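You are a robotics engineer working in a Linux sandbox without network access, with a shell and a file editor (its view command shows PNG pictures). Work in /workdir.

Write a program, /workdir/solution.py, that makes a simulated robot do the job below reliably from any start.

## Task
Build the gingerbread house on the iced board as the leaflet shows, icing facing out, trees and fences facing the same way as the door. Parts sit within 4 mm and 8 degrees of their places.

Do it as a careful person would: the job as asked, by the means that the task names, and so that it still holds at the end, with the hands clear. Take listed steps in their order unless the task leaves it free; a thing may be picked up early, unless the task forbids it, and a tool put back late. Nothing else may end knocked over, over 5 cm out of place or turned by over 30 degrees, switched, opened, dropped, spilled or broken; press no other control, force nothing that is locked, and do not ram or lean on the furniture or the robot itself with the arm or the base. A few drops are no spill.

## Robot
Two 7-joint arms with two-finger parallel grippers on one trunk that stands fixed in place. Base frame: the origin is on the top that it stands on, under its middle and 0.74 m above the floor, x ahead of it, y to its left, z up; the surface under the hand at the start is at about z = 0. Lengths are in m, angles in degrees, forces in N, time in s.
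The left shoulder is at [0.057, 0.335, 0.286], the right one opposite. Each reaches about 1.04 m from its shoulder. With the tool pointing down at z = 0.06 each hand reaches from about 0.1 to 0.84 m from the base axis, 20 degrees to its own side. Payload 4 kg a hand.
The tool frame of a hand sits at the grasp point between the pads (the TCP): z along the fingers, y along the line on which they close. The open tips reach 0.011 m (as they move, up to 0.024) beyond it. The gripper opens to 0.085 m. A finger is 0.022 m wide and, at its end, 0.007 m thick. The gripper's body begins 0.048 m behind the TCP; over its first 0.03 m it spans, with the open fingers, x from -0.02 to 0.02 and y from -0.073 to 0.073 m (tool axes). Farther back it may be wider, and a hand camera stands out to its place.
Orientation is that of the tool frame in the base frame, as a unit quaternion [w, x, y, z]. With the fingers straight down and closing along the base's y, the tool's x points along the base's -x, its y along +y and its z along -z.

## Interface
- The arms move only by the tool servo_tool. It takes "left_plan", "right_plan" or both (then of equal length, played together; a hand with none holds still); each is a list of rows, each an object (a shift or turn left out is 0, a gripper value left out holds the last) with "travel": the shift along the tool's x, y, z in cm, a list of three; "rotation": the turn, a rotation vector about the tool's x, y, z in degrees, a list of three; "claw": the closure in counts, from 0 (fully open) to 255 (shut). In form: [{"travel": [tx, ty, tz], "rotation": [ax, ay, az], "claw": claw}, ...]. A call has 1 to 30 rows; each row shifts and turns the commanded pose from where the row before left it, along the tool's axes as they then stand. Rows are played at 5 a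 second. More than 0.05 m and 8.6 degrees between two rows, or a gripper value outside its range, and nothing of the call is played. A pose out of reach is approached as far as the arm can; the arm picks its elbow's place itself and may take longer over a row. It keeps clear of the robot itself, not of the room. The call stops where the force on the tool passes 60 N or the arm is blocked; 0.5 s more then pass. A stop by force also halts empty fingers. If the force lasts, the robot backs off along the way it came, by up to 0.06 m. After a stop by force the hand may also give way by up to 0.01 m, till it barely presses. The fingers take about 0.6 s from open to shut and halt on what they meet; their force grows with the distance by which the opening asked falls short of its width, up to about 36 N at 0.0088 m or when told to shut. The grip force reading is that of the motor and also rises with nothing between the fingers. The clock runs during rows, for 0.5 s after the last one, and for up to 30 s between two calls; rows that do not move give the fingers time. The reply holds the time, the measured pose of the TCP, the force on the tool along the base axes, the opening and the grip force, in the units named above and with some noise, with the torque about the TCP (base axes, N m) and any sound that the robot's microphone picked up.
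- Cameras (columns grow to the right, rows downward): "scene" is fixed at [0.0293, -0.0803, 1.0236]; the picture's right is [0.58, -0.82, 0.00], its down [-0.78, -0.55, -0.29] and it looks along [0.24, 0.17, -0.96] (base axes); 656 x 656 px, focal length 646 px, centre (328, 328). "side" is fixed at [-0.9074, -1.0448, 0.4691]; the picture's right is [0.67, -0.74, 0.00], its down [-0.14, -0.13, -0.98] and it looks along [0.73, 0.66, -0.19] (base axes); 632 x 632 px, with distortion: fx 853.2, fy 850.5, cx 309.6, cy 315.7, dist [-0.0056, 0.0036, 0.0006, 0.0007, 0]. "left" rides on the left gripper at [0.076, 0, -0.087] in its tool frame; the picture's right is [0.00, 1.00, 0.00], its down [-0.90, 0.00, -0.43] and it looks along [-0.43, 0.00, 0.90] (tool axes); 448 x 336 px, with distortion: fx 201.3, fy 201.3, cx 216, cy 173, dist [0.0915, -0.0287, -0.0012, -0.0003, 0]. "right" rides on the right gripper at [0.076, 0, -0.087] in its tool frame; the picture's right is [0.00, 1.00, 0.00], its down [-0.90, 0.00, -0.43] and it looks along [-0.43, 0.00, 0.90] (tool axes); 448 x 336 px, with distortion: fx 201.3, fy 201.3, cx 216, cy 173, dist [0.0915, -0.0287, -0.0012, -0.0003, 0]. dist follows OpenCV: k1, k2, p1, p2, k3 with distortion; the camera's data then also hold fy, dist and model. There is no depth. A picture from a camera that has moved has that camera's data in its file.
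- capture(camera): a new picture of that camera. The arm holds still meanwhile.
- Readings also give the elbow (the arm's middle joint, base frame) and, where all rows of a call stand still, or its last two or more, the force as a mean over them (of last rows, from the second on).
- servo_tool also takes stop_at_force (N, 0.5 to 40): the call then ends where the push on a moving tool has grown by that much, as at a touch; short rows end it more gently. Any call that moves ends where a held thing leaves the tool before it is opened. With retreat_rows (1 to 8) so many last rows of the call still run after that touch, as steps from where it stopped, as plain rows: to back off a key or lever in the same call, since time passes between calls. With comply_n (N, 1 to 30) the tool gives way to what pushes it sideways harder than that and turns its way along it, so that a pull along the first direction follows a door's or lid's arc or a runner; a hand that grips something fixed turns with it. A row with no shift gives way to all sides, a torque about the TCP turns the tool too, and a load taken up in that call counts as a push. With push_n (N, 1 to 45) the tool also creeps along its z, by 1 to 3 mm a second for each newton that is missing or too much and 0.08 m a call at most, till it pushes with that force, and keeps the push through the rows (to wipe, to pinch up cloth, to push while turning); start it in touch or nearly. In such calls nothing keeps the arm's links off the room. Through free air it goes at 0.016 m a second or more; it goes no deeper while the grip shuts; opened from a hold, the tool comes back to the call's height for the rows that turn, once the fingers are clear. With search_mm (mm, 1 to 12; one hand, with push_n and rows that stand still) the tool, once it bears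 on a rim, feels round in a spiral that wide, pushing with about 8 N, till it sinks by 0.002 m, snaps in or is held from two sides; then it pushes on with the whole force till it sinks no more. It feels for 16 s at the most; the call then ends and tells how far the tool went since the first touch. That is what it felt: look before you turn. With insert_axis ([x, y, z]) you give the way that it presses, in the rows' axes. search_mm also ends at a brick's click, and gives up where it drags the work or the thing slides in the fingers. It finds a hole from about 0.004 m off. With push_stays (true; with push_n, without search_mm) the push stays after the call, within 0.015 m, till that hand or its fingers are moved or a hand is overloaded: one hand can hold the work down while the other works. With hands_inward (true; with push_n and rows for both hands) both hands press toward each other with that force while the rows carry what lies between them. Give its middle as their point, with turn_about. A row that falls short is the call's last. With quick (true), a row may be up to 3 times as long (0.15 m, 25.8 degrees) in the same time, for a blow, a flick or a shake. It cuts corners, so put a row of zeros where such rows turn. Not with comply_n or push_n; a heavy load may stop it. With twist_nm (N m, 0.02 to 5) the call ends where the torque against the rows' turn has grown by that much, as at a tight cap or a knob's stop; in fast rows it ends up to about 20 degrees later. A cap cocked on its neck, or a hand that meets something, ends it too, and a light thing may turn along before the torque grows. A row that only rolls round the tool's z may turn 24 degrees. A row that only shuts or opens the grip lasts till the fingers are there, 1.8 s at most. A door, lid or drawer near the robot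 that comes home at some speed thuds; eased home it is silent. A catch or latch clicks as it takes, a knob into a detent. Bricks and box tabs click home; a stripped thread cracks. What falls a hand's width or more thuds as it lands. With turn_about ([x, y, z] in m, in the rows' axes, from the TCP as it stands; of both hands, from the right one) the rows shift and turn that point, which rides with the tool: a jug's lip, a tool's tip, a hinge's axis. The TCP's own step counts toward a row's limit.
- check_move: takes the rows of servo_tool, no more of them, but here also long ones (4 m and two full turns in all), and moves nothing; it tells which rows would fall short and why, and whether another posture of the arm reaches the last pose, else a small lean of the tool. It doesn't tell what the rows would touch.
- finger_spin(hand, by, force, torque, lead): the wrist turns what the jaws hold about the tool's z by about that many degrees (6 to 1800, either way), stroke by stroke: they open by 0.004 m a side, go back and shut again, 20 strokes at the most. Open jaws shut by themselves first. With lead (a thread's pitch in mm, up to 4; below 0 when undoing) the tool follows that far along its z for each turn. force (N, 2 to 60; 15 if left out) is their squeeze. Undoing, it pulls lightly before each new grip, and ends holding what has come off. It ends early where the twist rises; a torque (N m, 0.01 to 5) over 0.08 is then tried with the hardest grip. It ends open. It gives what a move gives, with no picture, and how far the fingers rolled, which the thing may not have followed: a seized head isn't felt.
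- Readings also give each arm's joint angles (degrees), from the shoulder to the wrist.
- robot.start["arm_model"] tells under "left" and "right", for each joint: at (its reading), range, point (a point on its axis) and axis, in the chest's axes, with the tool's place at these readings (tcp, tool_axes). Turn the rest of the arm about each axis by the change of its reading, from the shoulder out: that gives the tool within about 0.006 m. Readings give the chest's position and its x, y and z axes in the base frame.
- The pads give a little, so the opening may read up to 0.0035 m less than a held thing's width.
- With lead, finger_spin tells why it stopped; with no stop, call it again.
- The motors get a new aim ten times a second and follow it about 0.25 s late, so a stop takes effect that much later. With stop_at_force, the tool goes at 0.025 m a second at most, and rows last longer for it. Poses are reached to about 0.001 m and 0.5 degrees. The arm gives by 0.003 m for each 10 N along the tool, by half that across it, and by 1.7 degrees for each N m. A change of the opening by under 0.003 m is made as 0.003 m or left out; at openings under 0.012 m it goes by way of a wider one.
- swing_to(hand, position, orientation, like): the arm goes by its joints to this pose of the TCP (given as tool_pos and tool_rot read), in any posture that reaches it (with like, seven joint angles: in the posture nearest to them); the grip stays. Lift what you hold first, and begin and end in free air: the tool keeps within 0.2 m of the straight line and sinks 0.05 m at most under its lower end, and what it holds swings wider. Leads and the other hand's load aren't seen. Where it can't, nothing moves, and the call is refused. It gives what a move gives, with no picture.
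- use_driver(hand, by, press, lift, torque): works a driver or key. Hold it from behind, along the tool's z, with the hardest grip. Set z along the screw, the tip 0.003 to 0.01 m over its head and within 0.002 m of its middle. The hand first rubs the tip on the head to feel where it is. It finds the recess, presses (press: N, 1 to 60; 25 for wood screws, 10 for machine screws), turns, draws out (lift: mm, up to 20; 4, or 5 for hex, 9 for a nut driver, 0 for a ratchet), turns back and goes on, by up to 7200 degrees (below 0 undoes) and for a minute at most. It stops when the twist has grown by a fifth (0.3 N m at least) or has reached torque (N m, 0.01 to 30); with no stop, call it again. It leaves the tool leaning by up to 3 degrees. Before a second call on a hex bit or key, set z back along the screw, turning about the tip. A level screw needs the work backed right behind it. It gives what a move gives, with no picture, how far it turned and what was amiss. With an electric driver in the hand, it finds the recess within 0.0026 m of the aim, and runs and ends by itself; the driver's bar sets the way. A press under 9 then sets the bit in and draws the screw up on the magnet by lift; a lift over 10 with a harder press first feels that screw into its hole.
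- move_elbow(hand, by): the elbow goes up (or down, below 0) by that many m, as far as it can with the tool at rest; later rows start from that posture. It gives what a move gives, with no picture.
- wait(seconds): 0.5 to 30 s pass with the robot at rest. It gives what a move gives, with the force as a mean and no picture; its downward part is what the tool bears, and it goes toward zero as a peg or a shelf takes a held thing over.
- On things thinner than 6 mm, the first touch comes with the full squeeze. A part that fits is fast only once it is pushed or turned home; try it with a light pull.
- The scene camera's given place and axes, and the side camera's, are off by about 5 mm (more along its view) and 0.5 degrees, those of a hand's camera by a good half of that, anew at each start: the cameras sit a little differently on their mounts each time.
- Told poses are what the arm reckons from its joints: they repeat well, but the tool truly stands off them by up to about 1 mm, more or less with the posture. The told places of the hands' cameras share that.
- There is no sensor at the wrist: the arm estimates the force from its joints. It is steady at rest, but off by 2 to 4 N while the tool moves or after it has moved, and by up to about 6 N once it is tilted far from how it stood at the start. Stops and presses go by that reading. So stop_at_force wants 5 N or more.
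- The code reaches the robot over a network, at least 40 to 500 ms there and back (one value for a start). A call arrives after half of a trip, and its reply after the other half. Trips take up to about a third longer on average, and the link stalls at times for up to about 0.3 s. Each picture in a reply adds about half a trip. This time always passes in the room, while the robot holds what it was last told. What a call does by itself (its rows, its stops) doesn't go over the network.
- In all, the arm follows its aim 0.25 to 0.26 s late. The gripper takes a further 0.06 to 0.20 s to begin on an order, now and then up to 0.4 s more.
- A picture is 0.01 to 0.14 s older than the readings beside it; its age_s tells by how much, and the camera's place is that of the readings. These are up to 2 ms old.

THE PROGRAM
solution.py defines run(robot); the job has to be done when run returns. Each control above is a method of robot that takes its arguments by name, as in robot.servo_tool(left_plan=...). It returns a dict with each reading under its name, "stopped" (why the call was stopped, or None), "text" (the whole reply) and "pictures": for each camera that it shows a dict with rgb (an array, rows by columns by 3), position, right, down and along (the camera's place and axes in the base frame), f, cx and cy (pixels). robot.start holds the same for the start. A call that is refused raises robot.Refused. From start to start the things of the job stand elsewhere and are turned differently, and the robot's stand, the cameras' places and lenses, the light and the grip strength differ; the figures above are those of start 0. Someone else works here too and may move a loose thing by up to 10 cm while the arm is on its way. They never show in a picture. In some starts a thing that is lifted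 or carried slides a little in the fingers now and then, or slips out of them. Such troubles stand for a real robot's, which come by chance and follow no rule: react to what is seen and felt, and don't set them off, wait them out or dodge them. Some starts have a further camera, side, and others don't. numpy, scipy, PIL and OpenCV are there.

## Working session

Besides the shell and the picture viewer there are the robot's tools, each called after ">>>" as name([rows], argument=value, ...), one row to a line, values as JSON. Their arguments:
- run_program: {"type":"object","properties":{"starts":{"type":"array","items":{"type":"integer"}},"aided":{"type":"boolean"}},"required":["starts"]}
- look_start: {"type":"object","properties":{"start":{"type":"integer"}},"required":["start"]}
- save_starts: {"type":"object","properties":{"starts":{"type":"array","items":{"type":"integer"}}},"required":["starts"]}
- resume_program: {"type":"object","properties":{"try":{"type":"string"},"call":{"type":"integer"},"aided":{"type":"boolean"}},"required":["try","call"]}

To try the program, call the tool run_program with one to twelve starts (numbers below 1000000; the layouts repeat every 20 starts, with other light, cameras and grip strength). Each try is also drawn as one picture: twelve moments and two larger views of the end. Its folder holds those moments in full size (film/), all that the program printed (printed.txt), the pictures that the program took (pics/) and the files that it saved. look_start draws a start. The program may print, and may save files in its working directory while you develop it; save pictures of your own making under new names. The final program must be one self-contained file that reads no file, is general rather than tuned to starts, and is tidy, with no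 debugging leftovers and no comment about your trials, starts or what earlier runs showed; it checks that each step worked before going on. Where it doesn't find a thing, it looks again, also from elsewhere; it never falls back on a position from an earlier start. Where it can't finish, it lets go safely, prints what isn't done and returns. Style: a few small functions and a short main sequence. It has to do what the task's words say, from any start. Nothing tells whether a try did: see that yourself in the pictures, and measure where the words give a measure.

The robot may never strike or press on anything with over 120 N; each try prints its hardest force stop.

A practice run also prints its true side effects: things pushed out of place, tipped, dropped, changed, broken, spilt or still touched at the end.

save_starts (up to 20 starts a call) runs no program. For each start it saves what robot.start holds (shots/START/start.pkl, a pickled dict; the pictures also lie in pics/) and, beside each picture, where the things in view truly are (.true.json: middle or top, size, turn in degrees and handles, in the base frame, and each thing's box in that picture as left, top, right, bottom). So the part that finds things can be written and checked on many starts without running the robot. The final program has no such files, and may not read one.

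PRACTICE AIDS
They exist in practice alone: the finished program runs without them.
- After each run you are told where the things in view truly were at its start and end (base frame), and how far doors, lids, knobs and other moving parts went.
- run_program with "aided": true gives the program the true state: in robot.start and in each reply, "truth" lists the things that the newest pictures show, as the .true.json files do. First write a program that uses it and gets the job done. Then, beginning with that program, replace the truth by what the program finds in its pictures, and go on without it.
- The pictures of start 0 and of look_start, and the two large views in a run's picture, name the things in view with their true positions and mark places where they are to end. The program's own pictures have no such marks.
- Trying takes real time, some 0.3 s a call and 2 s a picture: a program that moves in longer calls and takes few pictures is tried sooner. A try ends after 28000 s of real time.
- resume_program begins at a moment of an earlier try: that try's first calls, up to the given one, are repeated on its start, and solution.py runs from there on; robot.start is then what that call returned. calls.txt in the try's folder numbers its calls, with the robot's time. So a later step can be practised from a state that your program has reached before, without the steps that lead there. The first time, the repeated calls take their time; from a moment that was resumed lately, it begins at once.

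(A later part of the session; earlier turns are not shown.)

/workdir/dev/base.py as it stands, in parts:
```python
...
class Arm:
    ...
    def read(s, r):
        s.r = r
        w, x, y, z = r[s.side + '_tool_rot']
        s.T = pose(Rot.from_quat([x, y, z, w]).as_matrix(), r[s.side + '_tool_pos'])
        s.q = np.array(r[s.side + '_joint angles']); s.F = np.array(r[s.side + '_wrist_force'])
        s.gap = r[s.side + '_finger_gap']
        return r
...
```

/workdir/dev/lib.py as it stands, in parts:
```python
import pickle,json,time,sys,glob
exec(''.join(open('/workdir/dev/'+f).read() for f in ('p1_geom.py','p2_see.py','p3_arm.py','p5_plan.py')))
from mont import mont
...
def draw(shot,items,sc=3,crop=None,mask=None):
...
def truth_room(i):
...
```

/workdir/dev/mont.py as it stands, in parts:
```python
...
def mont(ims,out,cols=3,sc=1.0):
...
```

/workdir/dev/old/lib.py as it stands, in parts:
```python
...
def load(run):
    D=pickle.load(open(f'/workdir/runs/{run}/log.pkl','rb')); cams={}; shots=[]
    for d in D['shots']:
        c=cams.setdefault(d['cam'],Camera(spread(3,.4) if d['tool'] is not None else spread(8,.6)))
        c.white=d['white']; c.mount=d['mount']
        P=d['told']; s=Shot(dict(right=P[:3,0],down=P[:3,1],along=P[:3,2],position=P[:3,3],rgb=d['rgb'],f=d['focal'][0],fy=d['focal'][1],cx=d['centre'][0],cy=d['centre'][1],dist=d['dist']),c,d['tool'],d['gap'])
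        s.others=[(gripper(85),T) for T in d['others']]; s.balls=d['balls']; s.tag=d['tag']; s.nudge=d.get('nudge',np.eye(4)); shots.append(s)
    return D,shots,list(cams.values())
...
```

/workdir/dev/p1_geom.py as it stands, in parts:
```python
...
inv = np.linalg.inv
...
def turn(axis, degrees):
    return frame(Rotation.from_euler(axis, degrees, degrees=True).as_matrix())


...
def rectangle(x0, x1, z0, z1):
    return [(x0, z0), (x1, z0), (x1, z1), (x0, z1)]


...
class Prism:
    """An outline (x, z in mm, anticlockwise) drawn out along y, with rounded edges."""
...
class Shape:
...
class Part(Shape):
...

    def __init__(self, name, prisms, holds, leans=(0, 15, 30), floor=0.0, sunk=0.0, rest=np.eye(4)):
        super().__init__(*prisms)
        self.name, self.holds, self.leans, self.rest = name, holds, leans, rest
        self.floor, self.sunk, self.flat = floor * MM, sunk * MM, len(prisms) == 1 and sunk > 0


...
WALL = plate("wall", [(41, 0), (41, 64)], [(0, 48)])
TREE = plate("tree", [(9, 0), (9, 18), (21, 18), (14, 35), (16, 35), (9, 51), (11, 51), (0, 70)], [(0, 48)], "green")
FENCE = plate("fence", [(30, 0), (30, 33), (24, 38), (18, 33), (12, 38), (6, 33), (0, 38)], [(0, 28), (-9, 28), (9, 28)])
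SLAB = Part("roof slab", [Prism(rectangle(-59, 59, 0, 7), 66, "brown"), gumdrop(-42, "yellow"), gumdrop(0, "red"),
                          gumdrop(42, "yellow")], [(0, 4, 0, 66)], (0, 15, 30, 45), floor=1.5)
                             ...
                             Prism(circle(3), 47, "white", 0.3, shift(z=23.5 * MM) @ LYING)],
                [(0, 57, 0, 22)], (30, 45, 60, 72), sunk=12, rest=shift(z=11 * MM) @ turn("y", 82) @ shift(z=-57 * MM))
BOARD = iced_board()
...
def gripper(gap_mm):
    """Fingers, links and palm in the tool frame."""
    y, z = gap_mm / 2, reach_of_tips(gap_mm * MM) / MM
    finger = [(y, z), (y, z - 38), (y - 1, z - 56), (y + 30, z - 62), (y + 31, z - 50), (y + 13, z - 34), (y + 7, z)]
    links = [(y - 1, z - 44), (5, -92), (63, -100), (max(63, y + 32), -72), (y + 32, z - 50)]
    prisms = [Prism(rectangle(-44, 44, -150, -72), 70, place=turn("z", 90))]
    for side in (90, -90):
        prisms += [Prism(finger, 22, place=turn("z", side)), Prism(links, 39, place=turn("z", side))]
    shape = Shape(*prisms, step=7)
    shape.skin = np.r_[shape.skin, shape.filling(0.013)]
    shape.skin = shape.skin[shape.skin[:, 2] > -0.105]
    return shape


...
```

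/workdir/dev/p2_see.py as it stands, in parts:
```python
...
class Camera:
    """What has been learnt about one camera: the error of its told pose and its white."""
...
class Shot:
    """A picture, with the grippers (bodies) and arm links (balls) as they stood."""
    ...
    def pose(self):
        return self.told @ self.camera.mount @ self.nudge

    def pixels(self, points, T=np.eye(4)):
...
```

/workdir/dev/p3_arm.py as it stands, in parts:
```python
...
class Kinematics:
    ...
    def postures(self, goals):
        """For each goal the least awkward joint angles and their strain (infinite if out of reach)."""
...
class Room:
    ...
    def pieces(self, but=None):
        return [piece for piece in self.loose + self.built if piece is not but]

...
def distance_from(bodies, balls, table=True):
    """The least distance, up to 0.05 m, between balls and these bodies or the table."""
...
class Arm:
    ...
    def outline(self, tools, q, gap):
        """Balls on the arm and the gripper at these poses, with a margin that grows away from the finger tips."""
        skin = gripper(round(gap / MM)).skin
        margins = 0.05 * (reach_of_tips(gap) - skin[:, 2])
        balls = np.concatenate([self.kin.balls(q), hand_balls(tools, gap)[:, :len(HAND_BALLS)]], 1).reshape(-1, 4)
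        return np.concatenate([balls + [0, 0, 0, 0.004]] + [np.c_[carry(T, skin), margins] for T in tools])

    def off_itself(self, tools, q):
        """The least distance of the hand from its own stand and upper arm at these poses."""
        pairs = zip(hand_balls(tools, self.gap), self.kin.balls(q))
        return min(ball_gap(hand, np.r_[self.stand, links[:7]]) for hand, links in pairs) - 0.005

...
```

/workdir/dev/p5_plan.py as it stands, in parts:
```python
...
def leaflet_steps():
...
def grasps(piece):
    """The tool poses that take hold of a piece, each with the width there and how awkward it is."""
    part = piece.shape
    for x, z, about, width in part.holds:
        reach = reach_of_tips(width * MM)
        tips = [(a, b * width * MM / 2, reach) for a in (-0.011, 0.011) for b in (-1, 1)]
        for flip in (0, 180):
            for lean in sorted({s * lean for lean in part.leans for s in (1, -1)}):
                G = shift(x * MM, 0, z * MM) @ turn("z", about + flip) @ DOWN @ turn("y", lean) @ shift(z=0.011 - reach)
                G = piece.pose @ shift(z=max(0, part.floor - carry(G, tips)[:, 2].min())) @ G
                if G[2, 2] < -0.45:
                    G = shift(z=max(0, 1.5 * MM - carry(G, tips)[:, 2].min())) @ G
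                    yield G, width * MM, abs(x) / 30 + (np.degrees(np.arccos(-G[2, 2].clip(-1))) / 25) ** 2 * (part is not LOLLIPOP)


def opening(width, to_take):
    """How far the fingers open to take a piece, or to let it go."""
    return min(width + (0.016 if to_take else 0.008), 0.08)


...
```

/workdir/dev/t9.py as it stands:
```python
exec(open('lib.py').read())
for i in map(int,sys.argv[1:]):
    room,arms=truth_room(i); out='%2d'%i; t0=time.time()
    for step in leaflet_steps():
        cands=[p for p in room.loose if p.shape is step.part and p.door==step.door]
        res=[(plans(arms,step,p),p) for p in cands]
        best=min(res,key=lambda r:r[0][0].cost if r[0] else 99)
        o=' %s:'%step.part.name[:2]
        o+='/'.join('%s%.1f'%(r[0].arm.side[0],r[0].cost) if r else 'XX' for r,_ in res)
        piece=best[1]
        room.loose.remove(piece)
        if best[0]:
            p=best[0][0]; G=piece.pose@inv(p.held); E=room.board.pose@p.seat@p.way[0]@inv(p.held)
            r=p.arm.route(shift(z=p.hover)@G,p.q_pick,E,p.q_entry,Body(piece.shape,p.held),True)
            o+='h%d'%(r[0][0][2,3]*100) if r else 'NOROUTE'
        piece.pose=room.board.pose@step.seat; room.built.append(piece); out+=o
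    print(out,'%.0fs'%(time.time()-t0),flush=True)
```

```bash
cd /workdir/dev; python - <<'EOF'
s=open('p1_geom.py').read()
s=s.replace('''[(0, 28), (-9, 28), (9, 28)])''','''
              [(0, 28), (0, 34), (-12, 34), (12, 34)])''').replace("(0, 38)], \n","(0, 38)],\n")
open('p1_geom.py','w').write(s)
s=open('p5_plan.py').read()
s=s.replace("for x, z, about, width in part.holds:","for rank, (x, z, about, width) in enumerate(part.holds):").replace("abs(x) / 30 + (np","0.3 * rank + (np").replace("else 0.008), 0.08)","else 0.006), 0.08)")
open('p5_plan.py','w').write(s)
EOF
cat > t10.py <<'EOF'
exec(open('lib.py').read())
def why(i,name):
    room,arms=truth_room(i)
    for step in leaflet_steps():
        piece=[p for p in room.loose if p.shape is step.part and p.door==step.door][0]
        if step.name==name: break
        room.loose.remove(piece); piece.pose=room.board.pose@step.seat; room.built.append(piece)
    names=['post','leaflet','wall']+[p.shape.name for p in room.pieces(piece)]+['board']
    def worst(arm,T,q,gap):
        b=arm.outline(T[None],q[None],gap); d=[distance_from([x],b,False) for x in room.fixed+room.pieces(piece)+[room.board]]+[arm.off_itself(T[None],q[None]),(b[:,2]-b[:,3]).min()+.002]
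        k=np.argmin(d); return '%s%.0f'%((names+['self','table'])[k][:5],d[k]*1000)
    print('layout',i,name)
    for arm in arms:
        for G,w,a in grasps(piece):
            held=inv(G)@piece.pose; q,c=arm.kin.postures(G[None])
            S=np.array([room.board.pose@step.seat@turn('z',t)@inv(held) for t in step.turns[::2]]); qs,cs=arm.kin.postures(S)
            print('  ',arm.side[0],'tilt %.0f x%+.1f'%(np.degrees(np.arccos(-G[2,2].clip(-1))),G[2,0]),'pick %.1f %s |'%(c[0],worst(arm,G,q[0],opening(w,True))),' '.join('%.1f:%s'%(c,worst(arm,T,q,opening(w,False))) if c<99 else '-' for T,q,c in zip(S,qs,cs)))
why(int(sys.argv[1]),sys.argv[2])
EOF
python t10.py 2 "right tree"; python t10.py 2 lollipop;  python t10.py 13 lollipop
```

```text
layout 2 right tree
   l tilt 30 x-0.5 pick 0.2 fence36 | 0.9:roof -8
   l tilt 15 x-0.3 pick 0.8 fence39 | 0.0:roof -10
   l tilt 0 x-0.0 pick inf fence-5 | 0.1:roof -0
   l tilt 15 x+0.3 pick inf table-85 | 0.3:post8
   l tilt 30 x+0.5 pick inf table-150 | 2.3:roof 12
   l tilt 30 x-0.5 pick inf table-150 | 1.6:roof 12
   l tilt 15 x-0.3 pick inf table-85 | 0.0:roof 10
   l tilt 0 x-0.0 pick inf fence-5 | 0.0:roof -0
   l tilt 15 x+0.3 pick 0.8 fence39 | 0.0:roof -10
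   l tilt 30 x+0.5 pick 0.2 fence36 | 0.9:roof -8
   r tilt 30 x-0.5 pick 1.4 fence36 | 0.6:roof -8
   r tilt 15 x-0.3 pick inf fence39 | 1.5:roof -10
   r tilt 0 x-0.0 pick inf fence39 | -
   r tilt 15 x+0.3 pick 1.6 fence39 | -
   r tilt 30 x+0.5 pick 1.1 fence36 | -
   r tilt 30 x-0.5 pick 1.1 fence36 | -
   r tilt 15 x-0.3 pick 1.6 fence39 | -
   r tilt 0 x-0.0 pick inf fence39 | -
   r tilt 15 x+0.3 pick inf fence39 | 1.8:roof -10
   r tilt 30 x+0.5 pick 1.5 fence36 | 0.7:roof -8
layout 2 lollipop
   l tilt 10 x+0.2 pick inf table-172 | 21.1:board-19 - 1.8:post-75 1.0:post-77 3.1:post-89 - - - - 5.2:roof -49 1.3:roof -43 1.0:board-33
   l tilt 22 x+0.4 pick inf table-221 | 14.8:roof -11 - 1.0:post-75 0.3:post-82 1.2:post-80 - - - - 2.3:roof -27 0.4:wall-32 0.4:chimn-11
   l tilt 37 x+0.6 pick inf table-225 | 6.8:roof -12 10.4:post-18 0.8:post-50 0.1:post-80 0.2:post-50 1.7:tree2 - - 2.8:chimn-12 0.5:chimn-33 0.1:chimn-35 0.3:chimn-13
   l tilt 52 x+0.8 pick inf table-201 | 1.5:roof -6 2.3:roof -5 0.3:post5 0.0:post-15 0.0:tree2 0.1:tree6 0.6:roof -5 0.8:roof -5 0.3:chimn-14 0.0:roof -18 0.0:roof -18 0.1:chimn-15
   l tilt 52 x-0.8 pick inf table-201 | 1.5:roof -6 2.1:roof -5 0.3:post5 0.0:post-15 0.0:tree2 0.2:tree6 1.2:roof -5 1.9:roof -5 0.4:chimn-14 0.0:chimn-20 0.0:chimn-21 0.1:chimn-15
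   l tilt 37 x-0.6 pick inf table-225 | 6.8:roof -12 10.2:roof -3 1.5:post-50 0.1:post-80 0.2:post-50 1.7:tree2 - - 3.1:chimn-12 0.5:chimn-33 0.1:chimn-35 0.3:chimn-13
   l tilt 22 x-0.4 pick inf table-221 | 14.8:roof -11 - 4.8:post-75 0.4:post-51 1.2:post-80 - - - - 2.3:roof -33 0.6:chimn-31 1.9:chimn-11
   l tilt 10 x-0.2 pick inf table-172 | 21.1:roof -12 - 2.7:post-75 1.5:post-17 3.1:post-89 - - - - 5.2:roof -49 1.7:roof -43 5.8:roof -8
   r tilt 10 x+0.2 pick 0.1 leafl-6 | 1.2:board-19 0.8:post-38 0.6:post-85 1.6:post-38 - - - 2.4:table-13 0.8:board-33 0.7:roof -49 1.1:roof -43 1.4:board-33
   r tilt 22 x+0.4 pick 0.4 wall-65 | 0.2:roof -11 0.1:post-37 0.3:post-80 1.4:post-43 - - - - 0.5:chimn-10 0.1:roof -27 0.1:wall-32 0.2:chimn-11
   r tilt 37 x+0.6 pick 1.4 wall-94 | 0.0:roof -12 0.1:roof -3 0.6:post-50 - - - - - 0.9:chimn-12 0.2:chimn-33 0.0:chimn-35 0.0:chimn-13
   r tilt 52 x+0.8 pick 4.8 wall-154 | 0.2:roof -6 0.5:roof -5 1.2:tree9 - - - - - 1.5:chimn-14 0.6:roof -18 0.2:roof -18 0.1:chimn-15
   r tilt 52 x-0.8 pick 2.7 wall-154 | 0.3:roof -6 0.6:roof -5 1.3:tree9 - - - - - 1.5:chimn-14 0.6:chimn-20 0.3:chimn-21 0.2:chimn-15
   r tilt 37 x-0.6 pick 0.3 wall-94 | 0.1:roof -12 0.2:post-67 0.8:post-56 - - - - - 0.9:chimn-12 0.2:chimn-33 0.1:chimn-35 0.3:chimn-13
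   r tilt 22 x-0.4 pick 0.0 wall-65 | 0.8:roof -11 0.5:post-51 0.6:post-82 1.9:post-62 - - - - 0.8:chimn-10 0.5:roof -33 0.8:chimn-31 1.3:chimn-11
   r tilt 10 x-0.2 pick 0.0 leafl-6 | 2.0:roof -12 1.4:post-67 1.4:post-76 2.4:post-38 - - - 2.8:roof -6 1.7:roof -10 1.5:roof -49 1.9:roof -43 2.7:roof -8
layout 13 lollipop
   l tilt 10 x+0.2 pick 0.0 board5 | - - 2.7:post-79 0.8:post-50 1.8:post-36 - - - - 4.2:wall-49 1.2:wall-43 0.9:tree-33
   l tilt 22 x+0.4 pick 0.0 post-1 | - - 1.8:post-10 0.2:post-26 0.6:chimn-0 2.8:chimn-1 - - - 1.7:wall-27 0.3:gable-32 0.5:roof -11
   l tilt 37 x+0.6 pick 0.1 post-75 | 7.2:wall-12 - 1.5:chimn9 0.1:post-64 0.1:chimn1 0.5:chimn2 2.1:wall0 2.9:wall-6 1.5:roof -12 0.2:roof -33 0.1:roof -35 0.4:roof -13
   l tilt 52 x+0.8 pick 0.5 post-82 | 1.3:wall-6 4.0:wall-5 0.8:chimn9 0.1:chimn8 0.0:chimn2 0.0:chimn6 0.1:wall-5 0.2:wall-5 0.0:roof -14 0.0:wall-18 0.0:wall-18 0.2:roof -15
   l tilt 52 x-0.8 pick 0.4 post-82 | 1.4:wall-6 3.6:wall-5 0.8:chimn9 0.1:chimn8 0.0:chimn2 0.0:chimn6 0.4:wall-5 1.2:wall-5 0.2:roof -14 0.0:roof -20 0.0:roof -21 0.2:roof -15
   l tilt 37 x-0.6 pick 0.1 post-75 | 7.2:wall-12 - 3.7:post-43 0.1:post-64 0.1:chimn1 0.6:chimn2 2.6:wall0 4.7:wall-6 1.8:roof -12 0.3:roof -33 0.1:roof -35 0.4:roof -13
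   l tilt 22 x-0.4 pick 0.0 post-1 | - - 2.5:post-59 0.5:post-80 0.6:post-13 2.9:chimn-1 - - - 1.7:wall-33 0.5:roof -31 1.5:roof -11
   l tilt 10 x-0.2 pick 0.0 board5 | - - 2.9:post-79 1.7:post-66 1.9:post-36 - - - - 4.3:wall-49 1.6:wall-43 4.4:wall-8
   r tilt 10 x+0.2 pick inf board5 | 3.3:tree-19 1.2:tree-24 0.7:post-28 2.6:post-76 - - 2.6:board-13 0.7:leafl-13 1.3:tree-33 3.3:wall-49 - -
   r tilt 22 x+0.4 pick inf board5 | 1.1:wall-11 0.3:tree-0 0.2:post-10 2.0:post-10 - - 3.1:wall0 0.2:wall-10 0.3:roof -10 1.1:wall-27 2.4:gable-32 2.4:roof -11
   r tilt 37 x+0.6 pick inf board5 | 0.0:wall-12 0.0:wall-3 0.3:post2 - - - - 0.3:wall-6 0.0:roof -12 0.0:roof -33 0.2:roof -35 0.2:roof -13
   r tilt 52 x+0.8 pick 1.9 post-73 | 0.0:wall-6 0.0:wall-5 0.5:chimn9 1.8:chimn8 - - 1.8:wall-5 0.4:wall-5 0.0:roof -14 0.0:wall-18 0.0:wall-18 0.0:roof -15
   r tilt 52 x-0.8 pick 1.6 post-47 | 0.0:wall-6 0.0:wall-5 0.5:chimn9 2.3:chimn8 - - 2.1:wall-5 0.4:wall-5 0.0:roof -14 0.0:roof -20 0.2:roof -21 0.1:roof -15
   r tilt 37 x-0.6 pick inf board5 | 0.2:wall-12 0.0:wall-3 0.4:post-50 - - - - 0.3:wall-6 0.0:roof -12 0.2:roof -33 1.0:roof -35 1.0:roof -13
   r tilt 22 x-0.4 pick inf board5 | 1.4:wall-11 0.6:wall1 0.6:post-79 2.7:post-10 - - 3.2:wall0 0.6:wall-10 0.6:roof -10 1.5:wall-33 3.4:roof -31 3.3:roof -11
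   r tilt 10 x-0.2 pick inf board5 | 3.8:wall-12 1.6:roof -5 1.7:post-71 2.9:post-76 - - 2.9:wall0 1.8:wall-6 1.7:wall-10 3.9:wall-49 - -
```

```bash
cd /workdir/dev; python - <<'EOF'
import pickle
for r in ('005_start0','006_start0','007_start0','008_start0'):
    try:
        D=pickle.load(open(f'../runs/{r}/log.pkl','rb')); print(r,[(k,d['tag']) for k,d in enumerate(D['shots'])])
    except Exception as e: print(r,e)
EOF
ls ../runs/006_start0 ../runs/006_start0/film | head -40
```

```text
005_start0 [Errno 2] No such file or directory: '../runs/005_start0/log.pkl'
006_start0 [(0, 'scene'), (1, 'board'), (2, 'board'), (3, 'board'), (4, 'board'), (5, 'board'), (6, 'board'), (7, 'board'), (8, 'board'), (9, 'window gable0'), (10, 'window gable0'), (11, 'window gable0 around'), (12, 'window gable0 up'), (13, 'window gable0 hover'), (14, 'window gable0 hover other'), (15, 'window gable0 in'), (16, 'window gable0 left'), (17, 'window gable0 left other'), (18, 'door gable0'), (19, 'door gable0'), (20, 'door gable0 around'), (21, 'door gable0 up'), (22, 'door gable0 hover'), (23, 'door gable0 hover other'), (24, 'door gable0 in'), (25, 'door gable0 left'), (26, 'door gable0 left other'), (27, 'gingerbread wall0'), (28, 'gingerbread wall0'), (29, 'gingerbread wall0 around'), (30, 'gingerbread wall0 up'), (31, 'gingerbread wall0 hover'), (32, 'gingerbread wall0 hover other'), (33, 'gingerbread wall0 in'), (34, 'gingerbread wall0 left'), (35, 'gingerbread wall0 left other'), (36, 'gingerbread wall1'), (37, 'gingerbread wall1'), (38, 'gingerbread wall1 around'), (39, 'gingerbread wall1 up'), (40, 'gingerbread wall1 hover'), (41, 'gingerbread wall1 hover other'), (42, 'gingerbread wall1 in'), (43, 'gingerbread wall1 left'), (44, 'gingerbread wall1 left other')]
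007_start0 [Errno 2] No such file or directory: '../runs/007_start0/log.pkl'
008_start0 [(0, 'hover')]
../runs/006_start0:
calls.txt
film
film.png
log.pkl
pics
printed.txt
solution.py

../runs/006_start0/film:
00_0s.png
01_14s.png
02_29s.png
03_57s.png
04_86s.png
05_109s.png
06_127s.png
07_155s.png
08_185s.png
09_221s.png
10_257s.png
11_286s.png
```

```bash
cd /workdir/dev; cat > t11.py <<'EOF'
exec(open('lib.py').read())
D=pickle.load(open('../runs/006_start0/log.pkl','rb'))['shots']
ims=[]
for k in (14,32):
    d=D[k]; P=d['told']; c=Camera(1); c.mount=d['mount']
    s=Shot(dict(right=P[:3,0],down=P[:3,1],along=P[:3,2],position=P[:3,3],rgb=d['rgb'],f=d['focal'][0],fy=d['focal'][1],cx=d['centre'][0],cy=d['centre'][1],dist=d['dist']),c,[],np.zeros((0,4)))
    T=D[k-1]['tool']; s.rgb=255*(s.rgb/255)**.55
    a=draw(s,[],5); b=draw(s,[(gripper(7),T)],5)
    c=(s.pixels(np.array([0,0,-.04]),T)*5).astype(int); c=np.clip(c,380,np.array(a.shape[1::-1])-380)
    ims+=[x[c[1]-380:c[1]+380,c[0]-380:c[0]+380] for x in (a,b)]
mont(ims,'../v/a.png',2)
EOF
python t11.py
```

```text
(no output)
```

View /workdir/v/a.png

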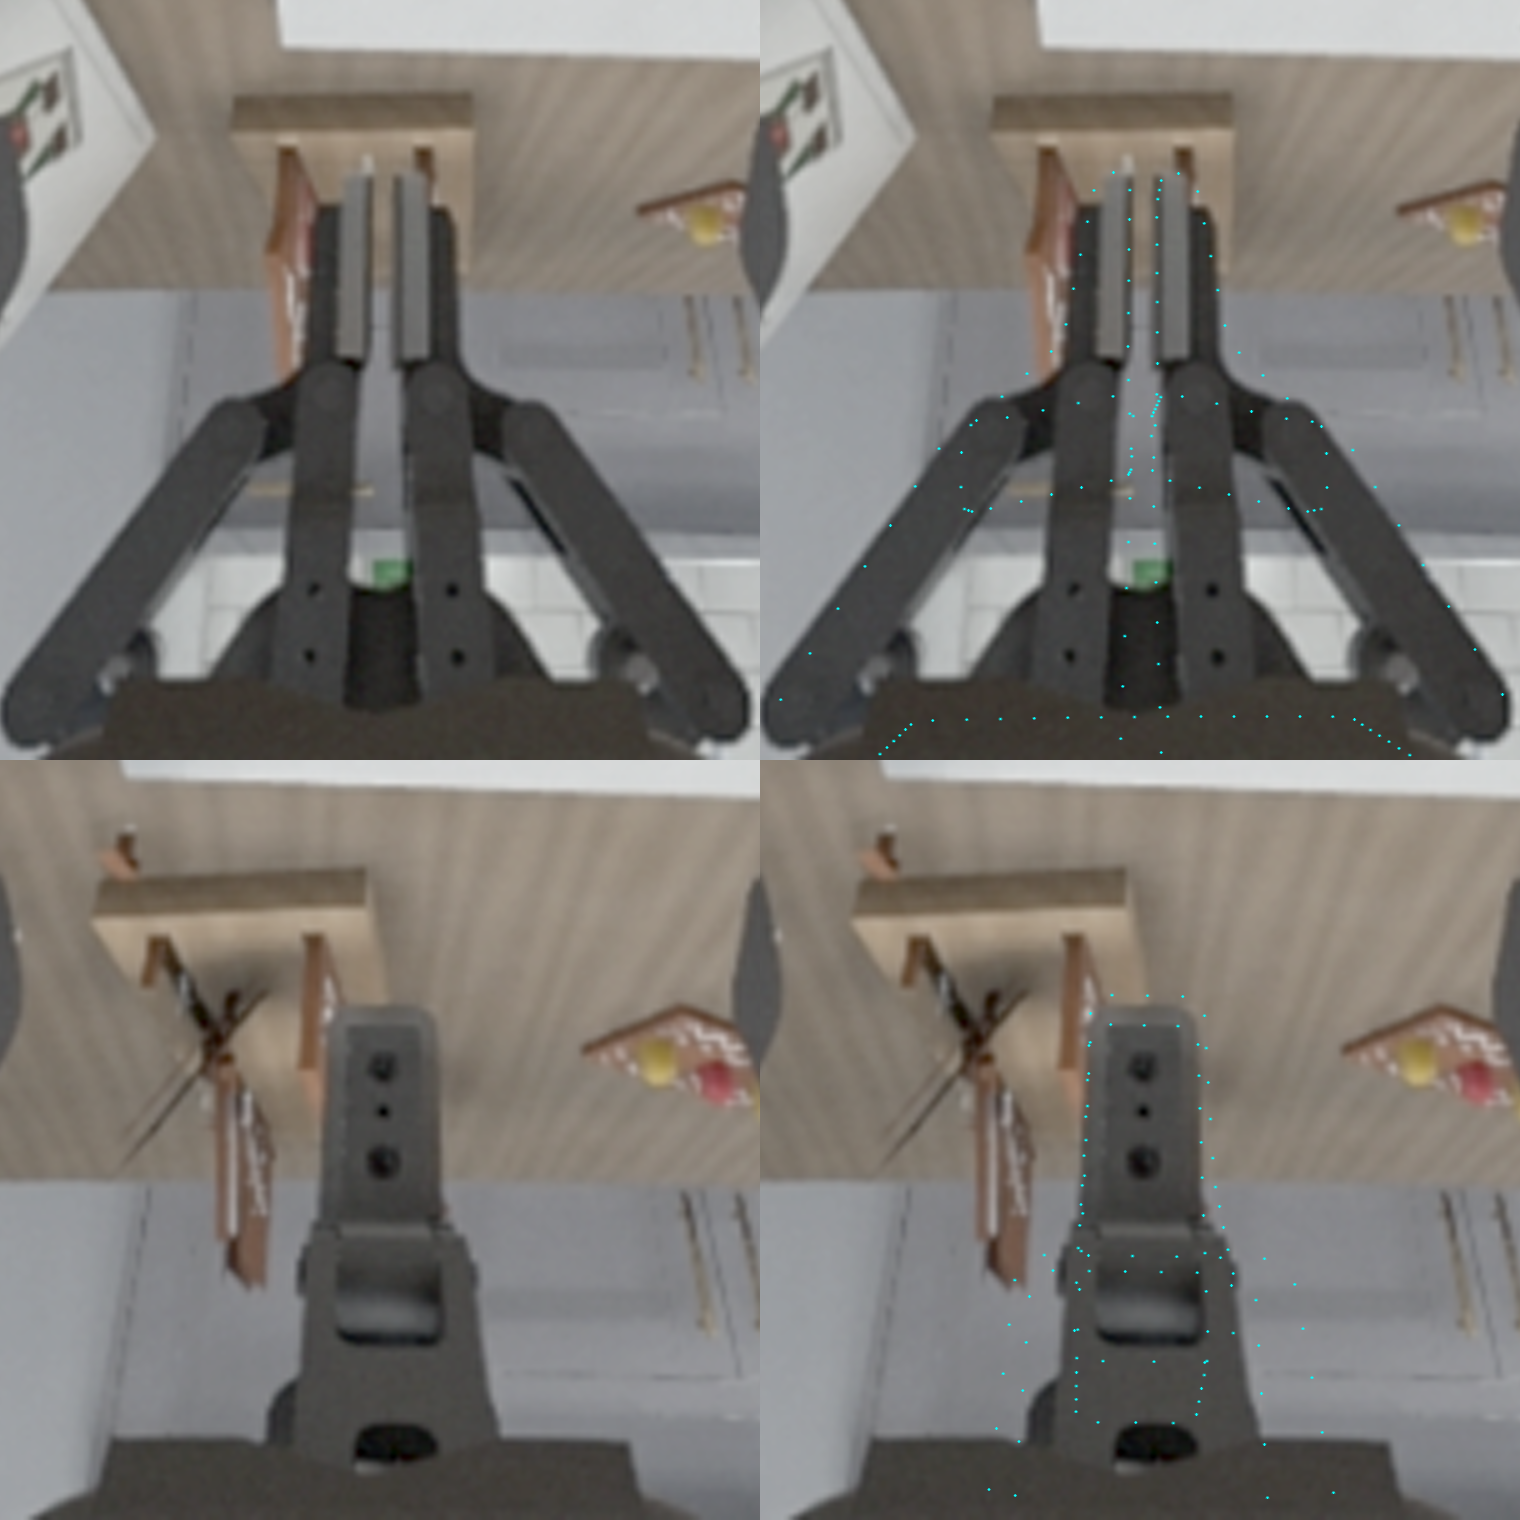

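```bash
cd /workdir/dev; python - <<'EOF'
s=open('p1_geom.py').read()
a=s.index('    finger = [(y, z)'); b=s.index('    shape = Shape(*prisms, step=7)')
s=s[:a]+'''    finger = [(y, z), (y, z - 38), (y - 1, z - 56), (y + 28, z - 60), (y + 26, z - 49), (y + 13, z - 40), (y + 12, z - 7), (y + 7, z)]
    inner = [(y, z - 42), (5, -78), (21, -78), (y + 16, z - 42)]
    outer = [(y + 20, z - 52), (min(y + 28, 52), -96), (63, -100), (66, -84), (y + 32, z - 51)]
    prisms = [Prism(rectangle(-44, 44, -150, -70), 70, place=turn("z", 90))]
    for side in (90, -90):
        prisms += [Prism(outline, width, place=turn("z", side)) for outline, width in ((finger, 22), (inner, 39), (outer, 28))]
'''+s[b:]
s=s.replace('[(0, 48)], "green")','[(0, 48), (0, 56)], "green")')
s=s.replace("leans=(0, 15, 30), floor","leans=(0, 8, 16, 30), floor").replace("(30, 45, 60, 72)","(30, 38, 45, 53, 60, 72, 82, 97)")
open('p1_geom.py','w').write(s)
EOF
sed -i 's/for k in (14,32)/for k in (14,17)/; s/T=D\[k-1\]\[.tool.\]/T=D[k-1]["tool"]; g=round(D[k-1]["gap"]*1000)/; s/gripper(7)/gripper(g)/' t11.py; python t11.py
(python t9.py 0 1 2 3 4 5 6 7 8 9 > a.txt 2>&1 &  python t9.py 10 11 12 13 14 15 16 17 18 19 > b.txt 2>&1; wait); cat a.txt b.txt | cut -c1-3,70-
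```

```text
 0 o:r4.8h19 ch:r0.9h19 tr:r1.7/r1.9h26 tr:l2.6h16 lo:r2.4h19 fe:l2.5/l2.9h19 fe:l3.1h16 23s
 1 o:r4.2h21 ch:r1.5h16 tr:l2.2/l3.3h22 tr:l6.4NOROUTE lo:XX fe:l4.1/l6.3h16 fe:l5.8h16 11s
 2 o:r4.9h19 ch:l0.6h19 tr:l2.3/l3.4h22 tr:l5.9NOROUTE lo:XX fe:l3.4/l5.8h16 fe:l5.1h16 16s
 3 o:r4.0h19 ch:l0.5h16 tr:r1.8/r1.9h26 tr:r2.6h16 lo:r3.2h22 fe:l2.4/r3.1h19 fe:l3.4h16 25s
 4 o:r4.5h21 ch:l1.1h16 tr:r1.9/r2.2h22 tr:r2.5h16 lo:XX fe:l2.4/r3.4h16 fe:l3.9h16 23s
 5 o:r3.5h22 ch:l0.4h19 tr:l2.0/l2.1h22 tr:l2.5h16 lo:r2.1h26 fe:l2.3/r3.1h16 fe:l3.5h16 19s
 6 o:r3.6h22 ch:l0.5h16 tr:r1.7/r1.9h22 tr:r2.3h16 lo:r3.5h26 fe:l2.2/r3.1h16 fe:l3.2h16 21s
 7 o:r5.4NOROUTE ch:l0.6h16 tr:r1.7/r1.8h26 tr:l2.1h16 lo:r2.3h22 fe:l2.5/r3.1h16 fe:l3.1h16 25s
 8 o:r3.8h19 ch:r2.1h19 tr:r1.9/r2.1h26 tr:r3.1h16 lo:l2.9h19 fe:r3.5/r3.5h19 fe:l3.3h16 20s
 9 o:r3.3h19 ch:l0.5h19 tr:r1.7/r1.8h26 tr:r2.7h16 lo:r3.2h21 fe:r2.8/r2.8h19 fe:r3.8h16 19s
10 :r4.4h21 ch:r0.6h16 tr:r1.7/r1.8h22 tr:l2.1h11 lo:r4.2h22 fe:l2.2/l2.5h16 fe:l2.8h8 24s
11 o:l4.8h19 ch:l2.1h16 tr:r2.0/r2.4h22 tr:l2.2h16 lo:r2.7h22 fe:l2.6/l3.3h16 fe:l3.2h16 22s
12 o:r5.9h26 ch:l0.8h16 tr:r1.8/r2.2h22 tr:l1.8h16 lo:XX fe:r2.9/l3.5h16 fe:l3.4h16 25s
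13 o:r3.9h26 ch:l2.0h7 tr:r1.8/r1.9h26 tr:r2.8h16 lo:XX fe:r2.9/r2.9h22 fe:r3.9h16 22s
14 o:l5.5h22 ch:r0.5h19 tr:r1.9/r2.2h26 tr:l2.5h16 lo:r4.3NOROUTE fe:l2.8/l3.7h16 fe:l3.3h16 25s
15 o:r3.6h19 ch:l1.2h19 tr:l2.0/r2.6h22 tr:r3.5h16 lo:l3.4h26 fe:l2.9/r4.1h16 fe:l4.7h16 24s
16 o:r4.1h21 ch:l0.8h16 tr:r1.8/r1.7h26 tr:r2.2h19 lo:l2.9h21 fe:r2.3/r2.6h19 fe:r3.3h16 20s
17 o:r3.4h21 ch:r0.9h16 tr:l2.6/l2.7h16 tr:r3.3h19 lo:XX fe:l2.8/l4.6h16 fe:l3.9h16 32s
18 o:r4.1h19 ch:l0.9h16 tr:r1.8/r1.9h26 tr:r2.9h16 lo:r2.9h19 fe:r3.0/r2.9h22 fe:r4.0h16 21s
19 o:r4.1h26 ch:l0.5h16 tr:r1.8/r1.8h22 tr:r2.3h16 lo:r3.1h19 fe:l2.2/r3.1h16 fe:l3.4h16 27s
```

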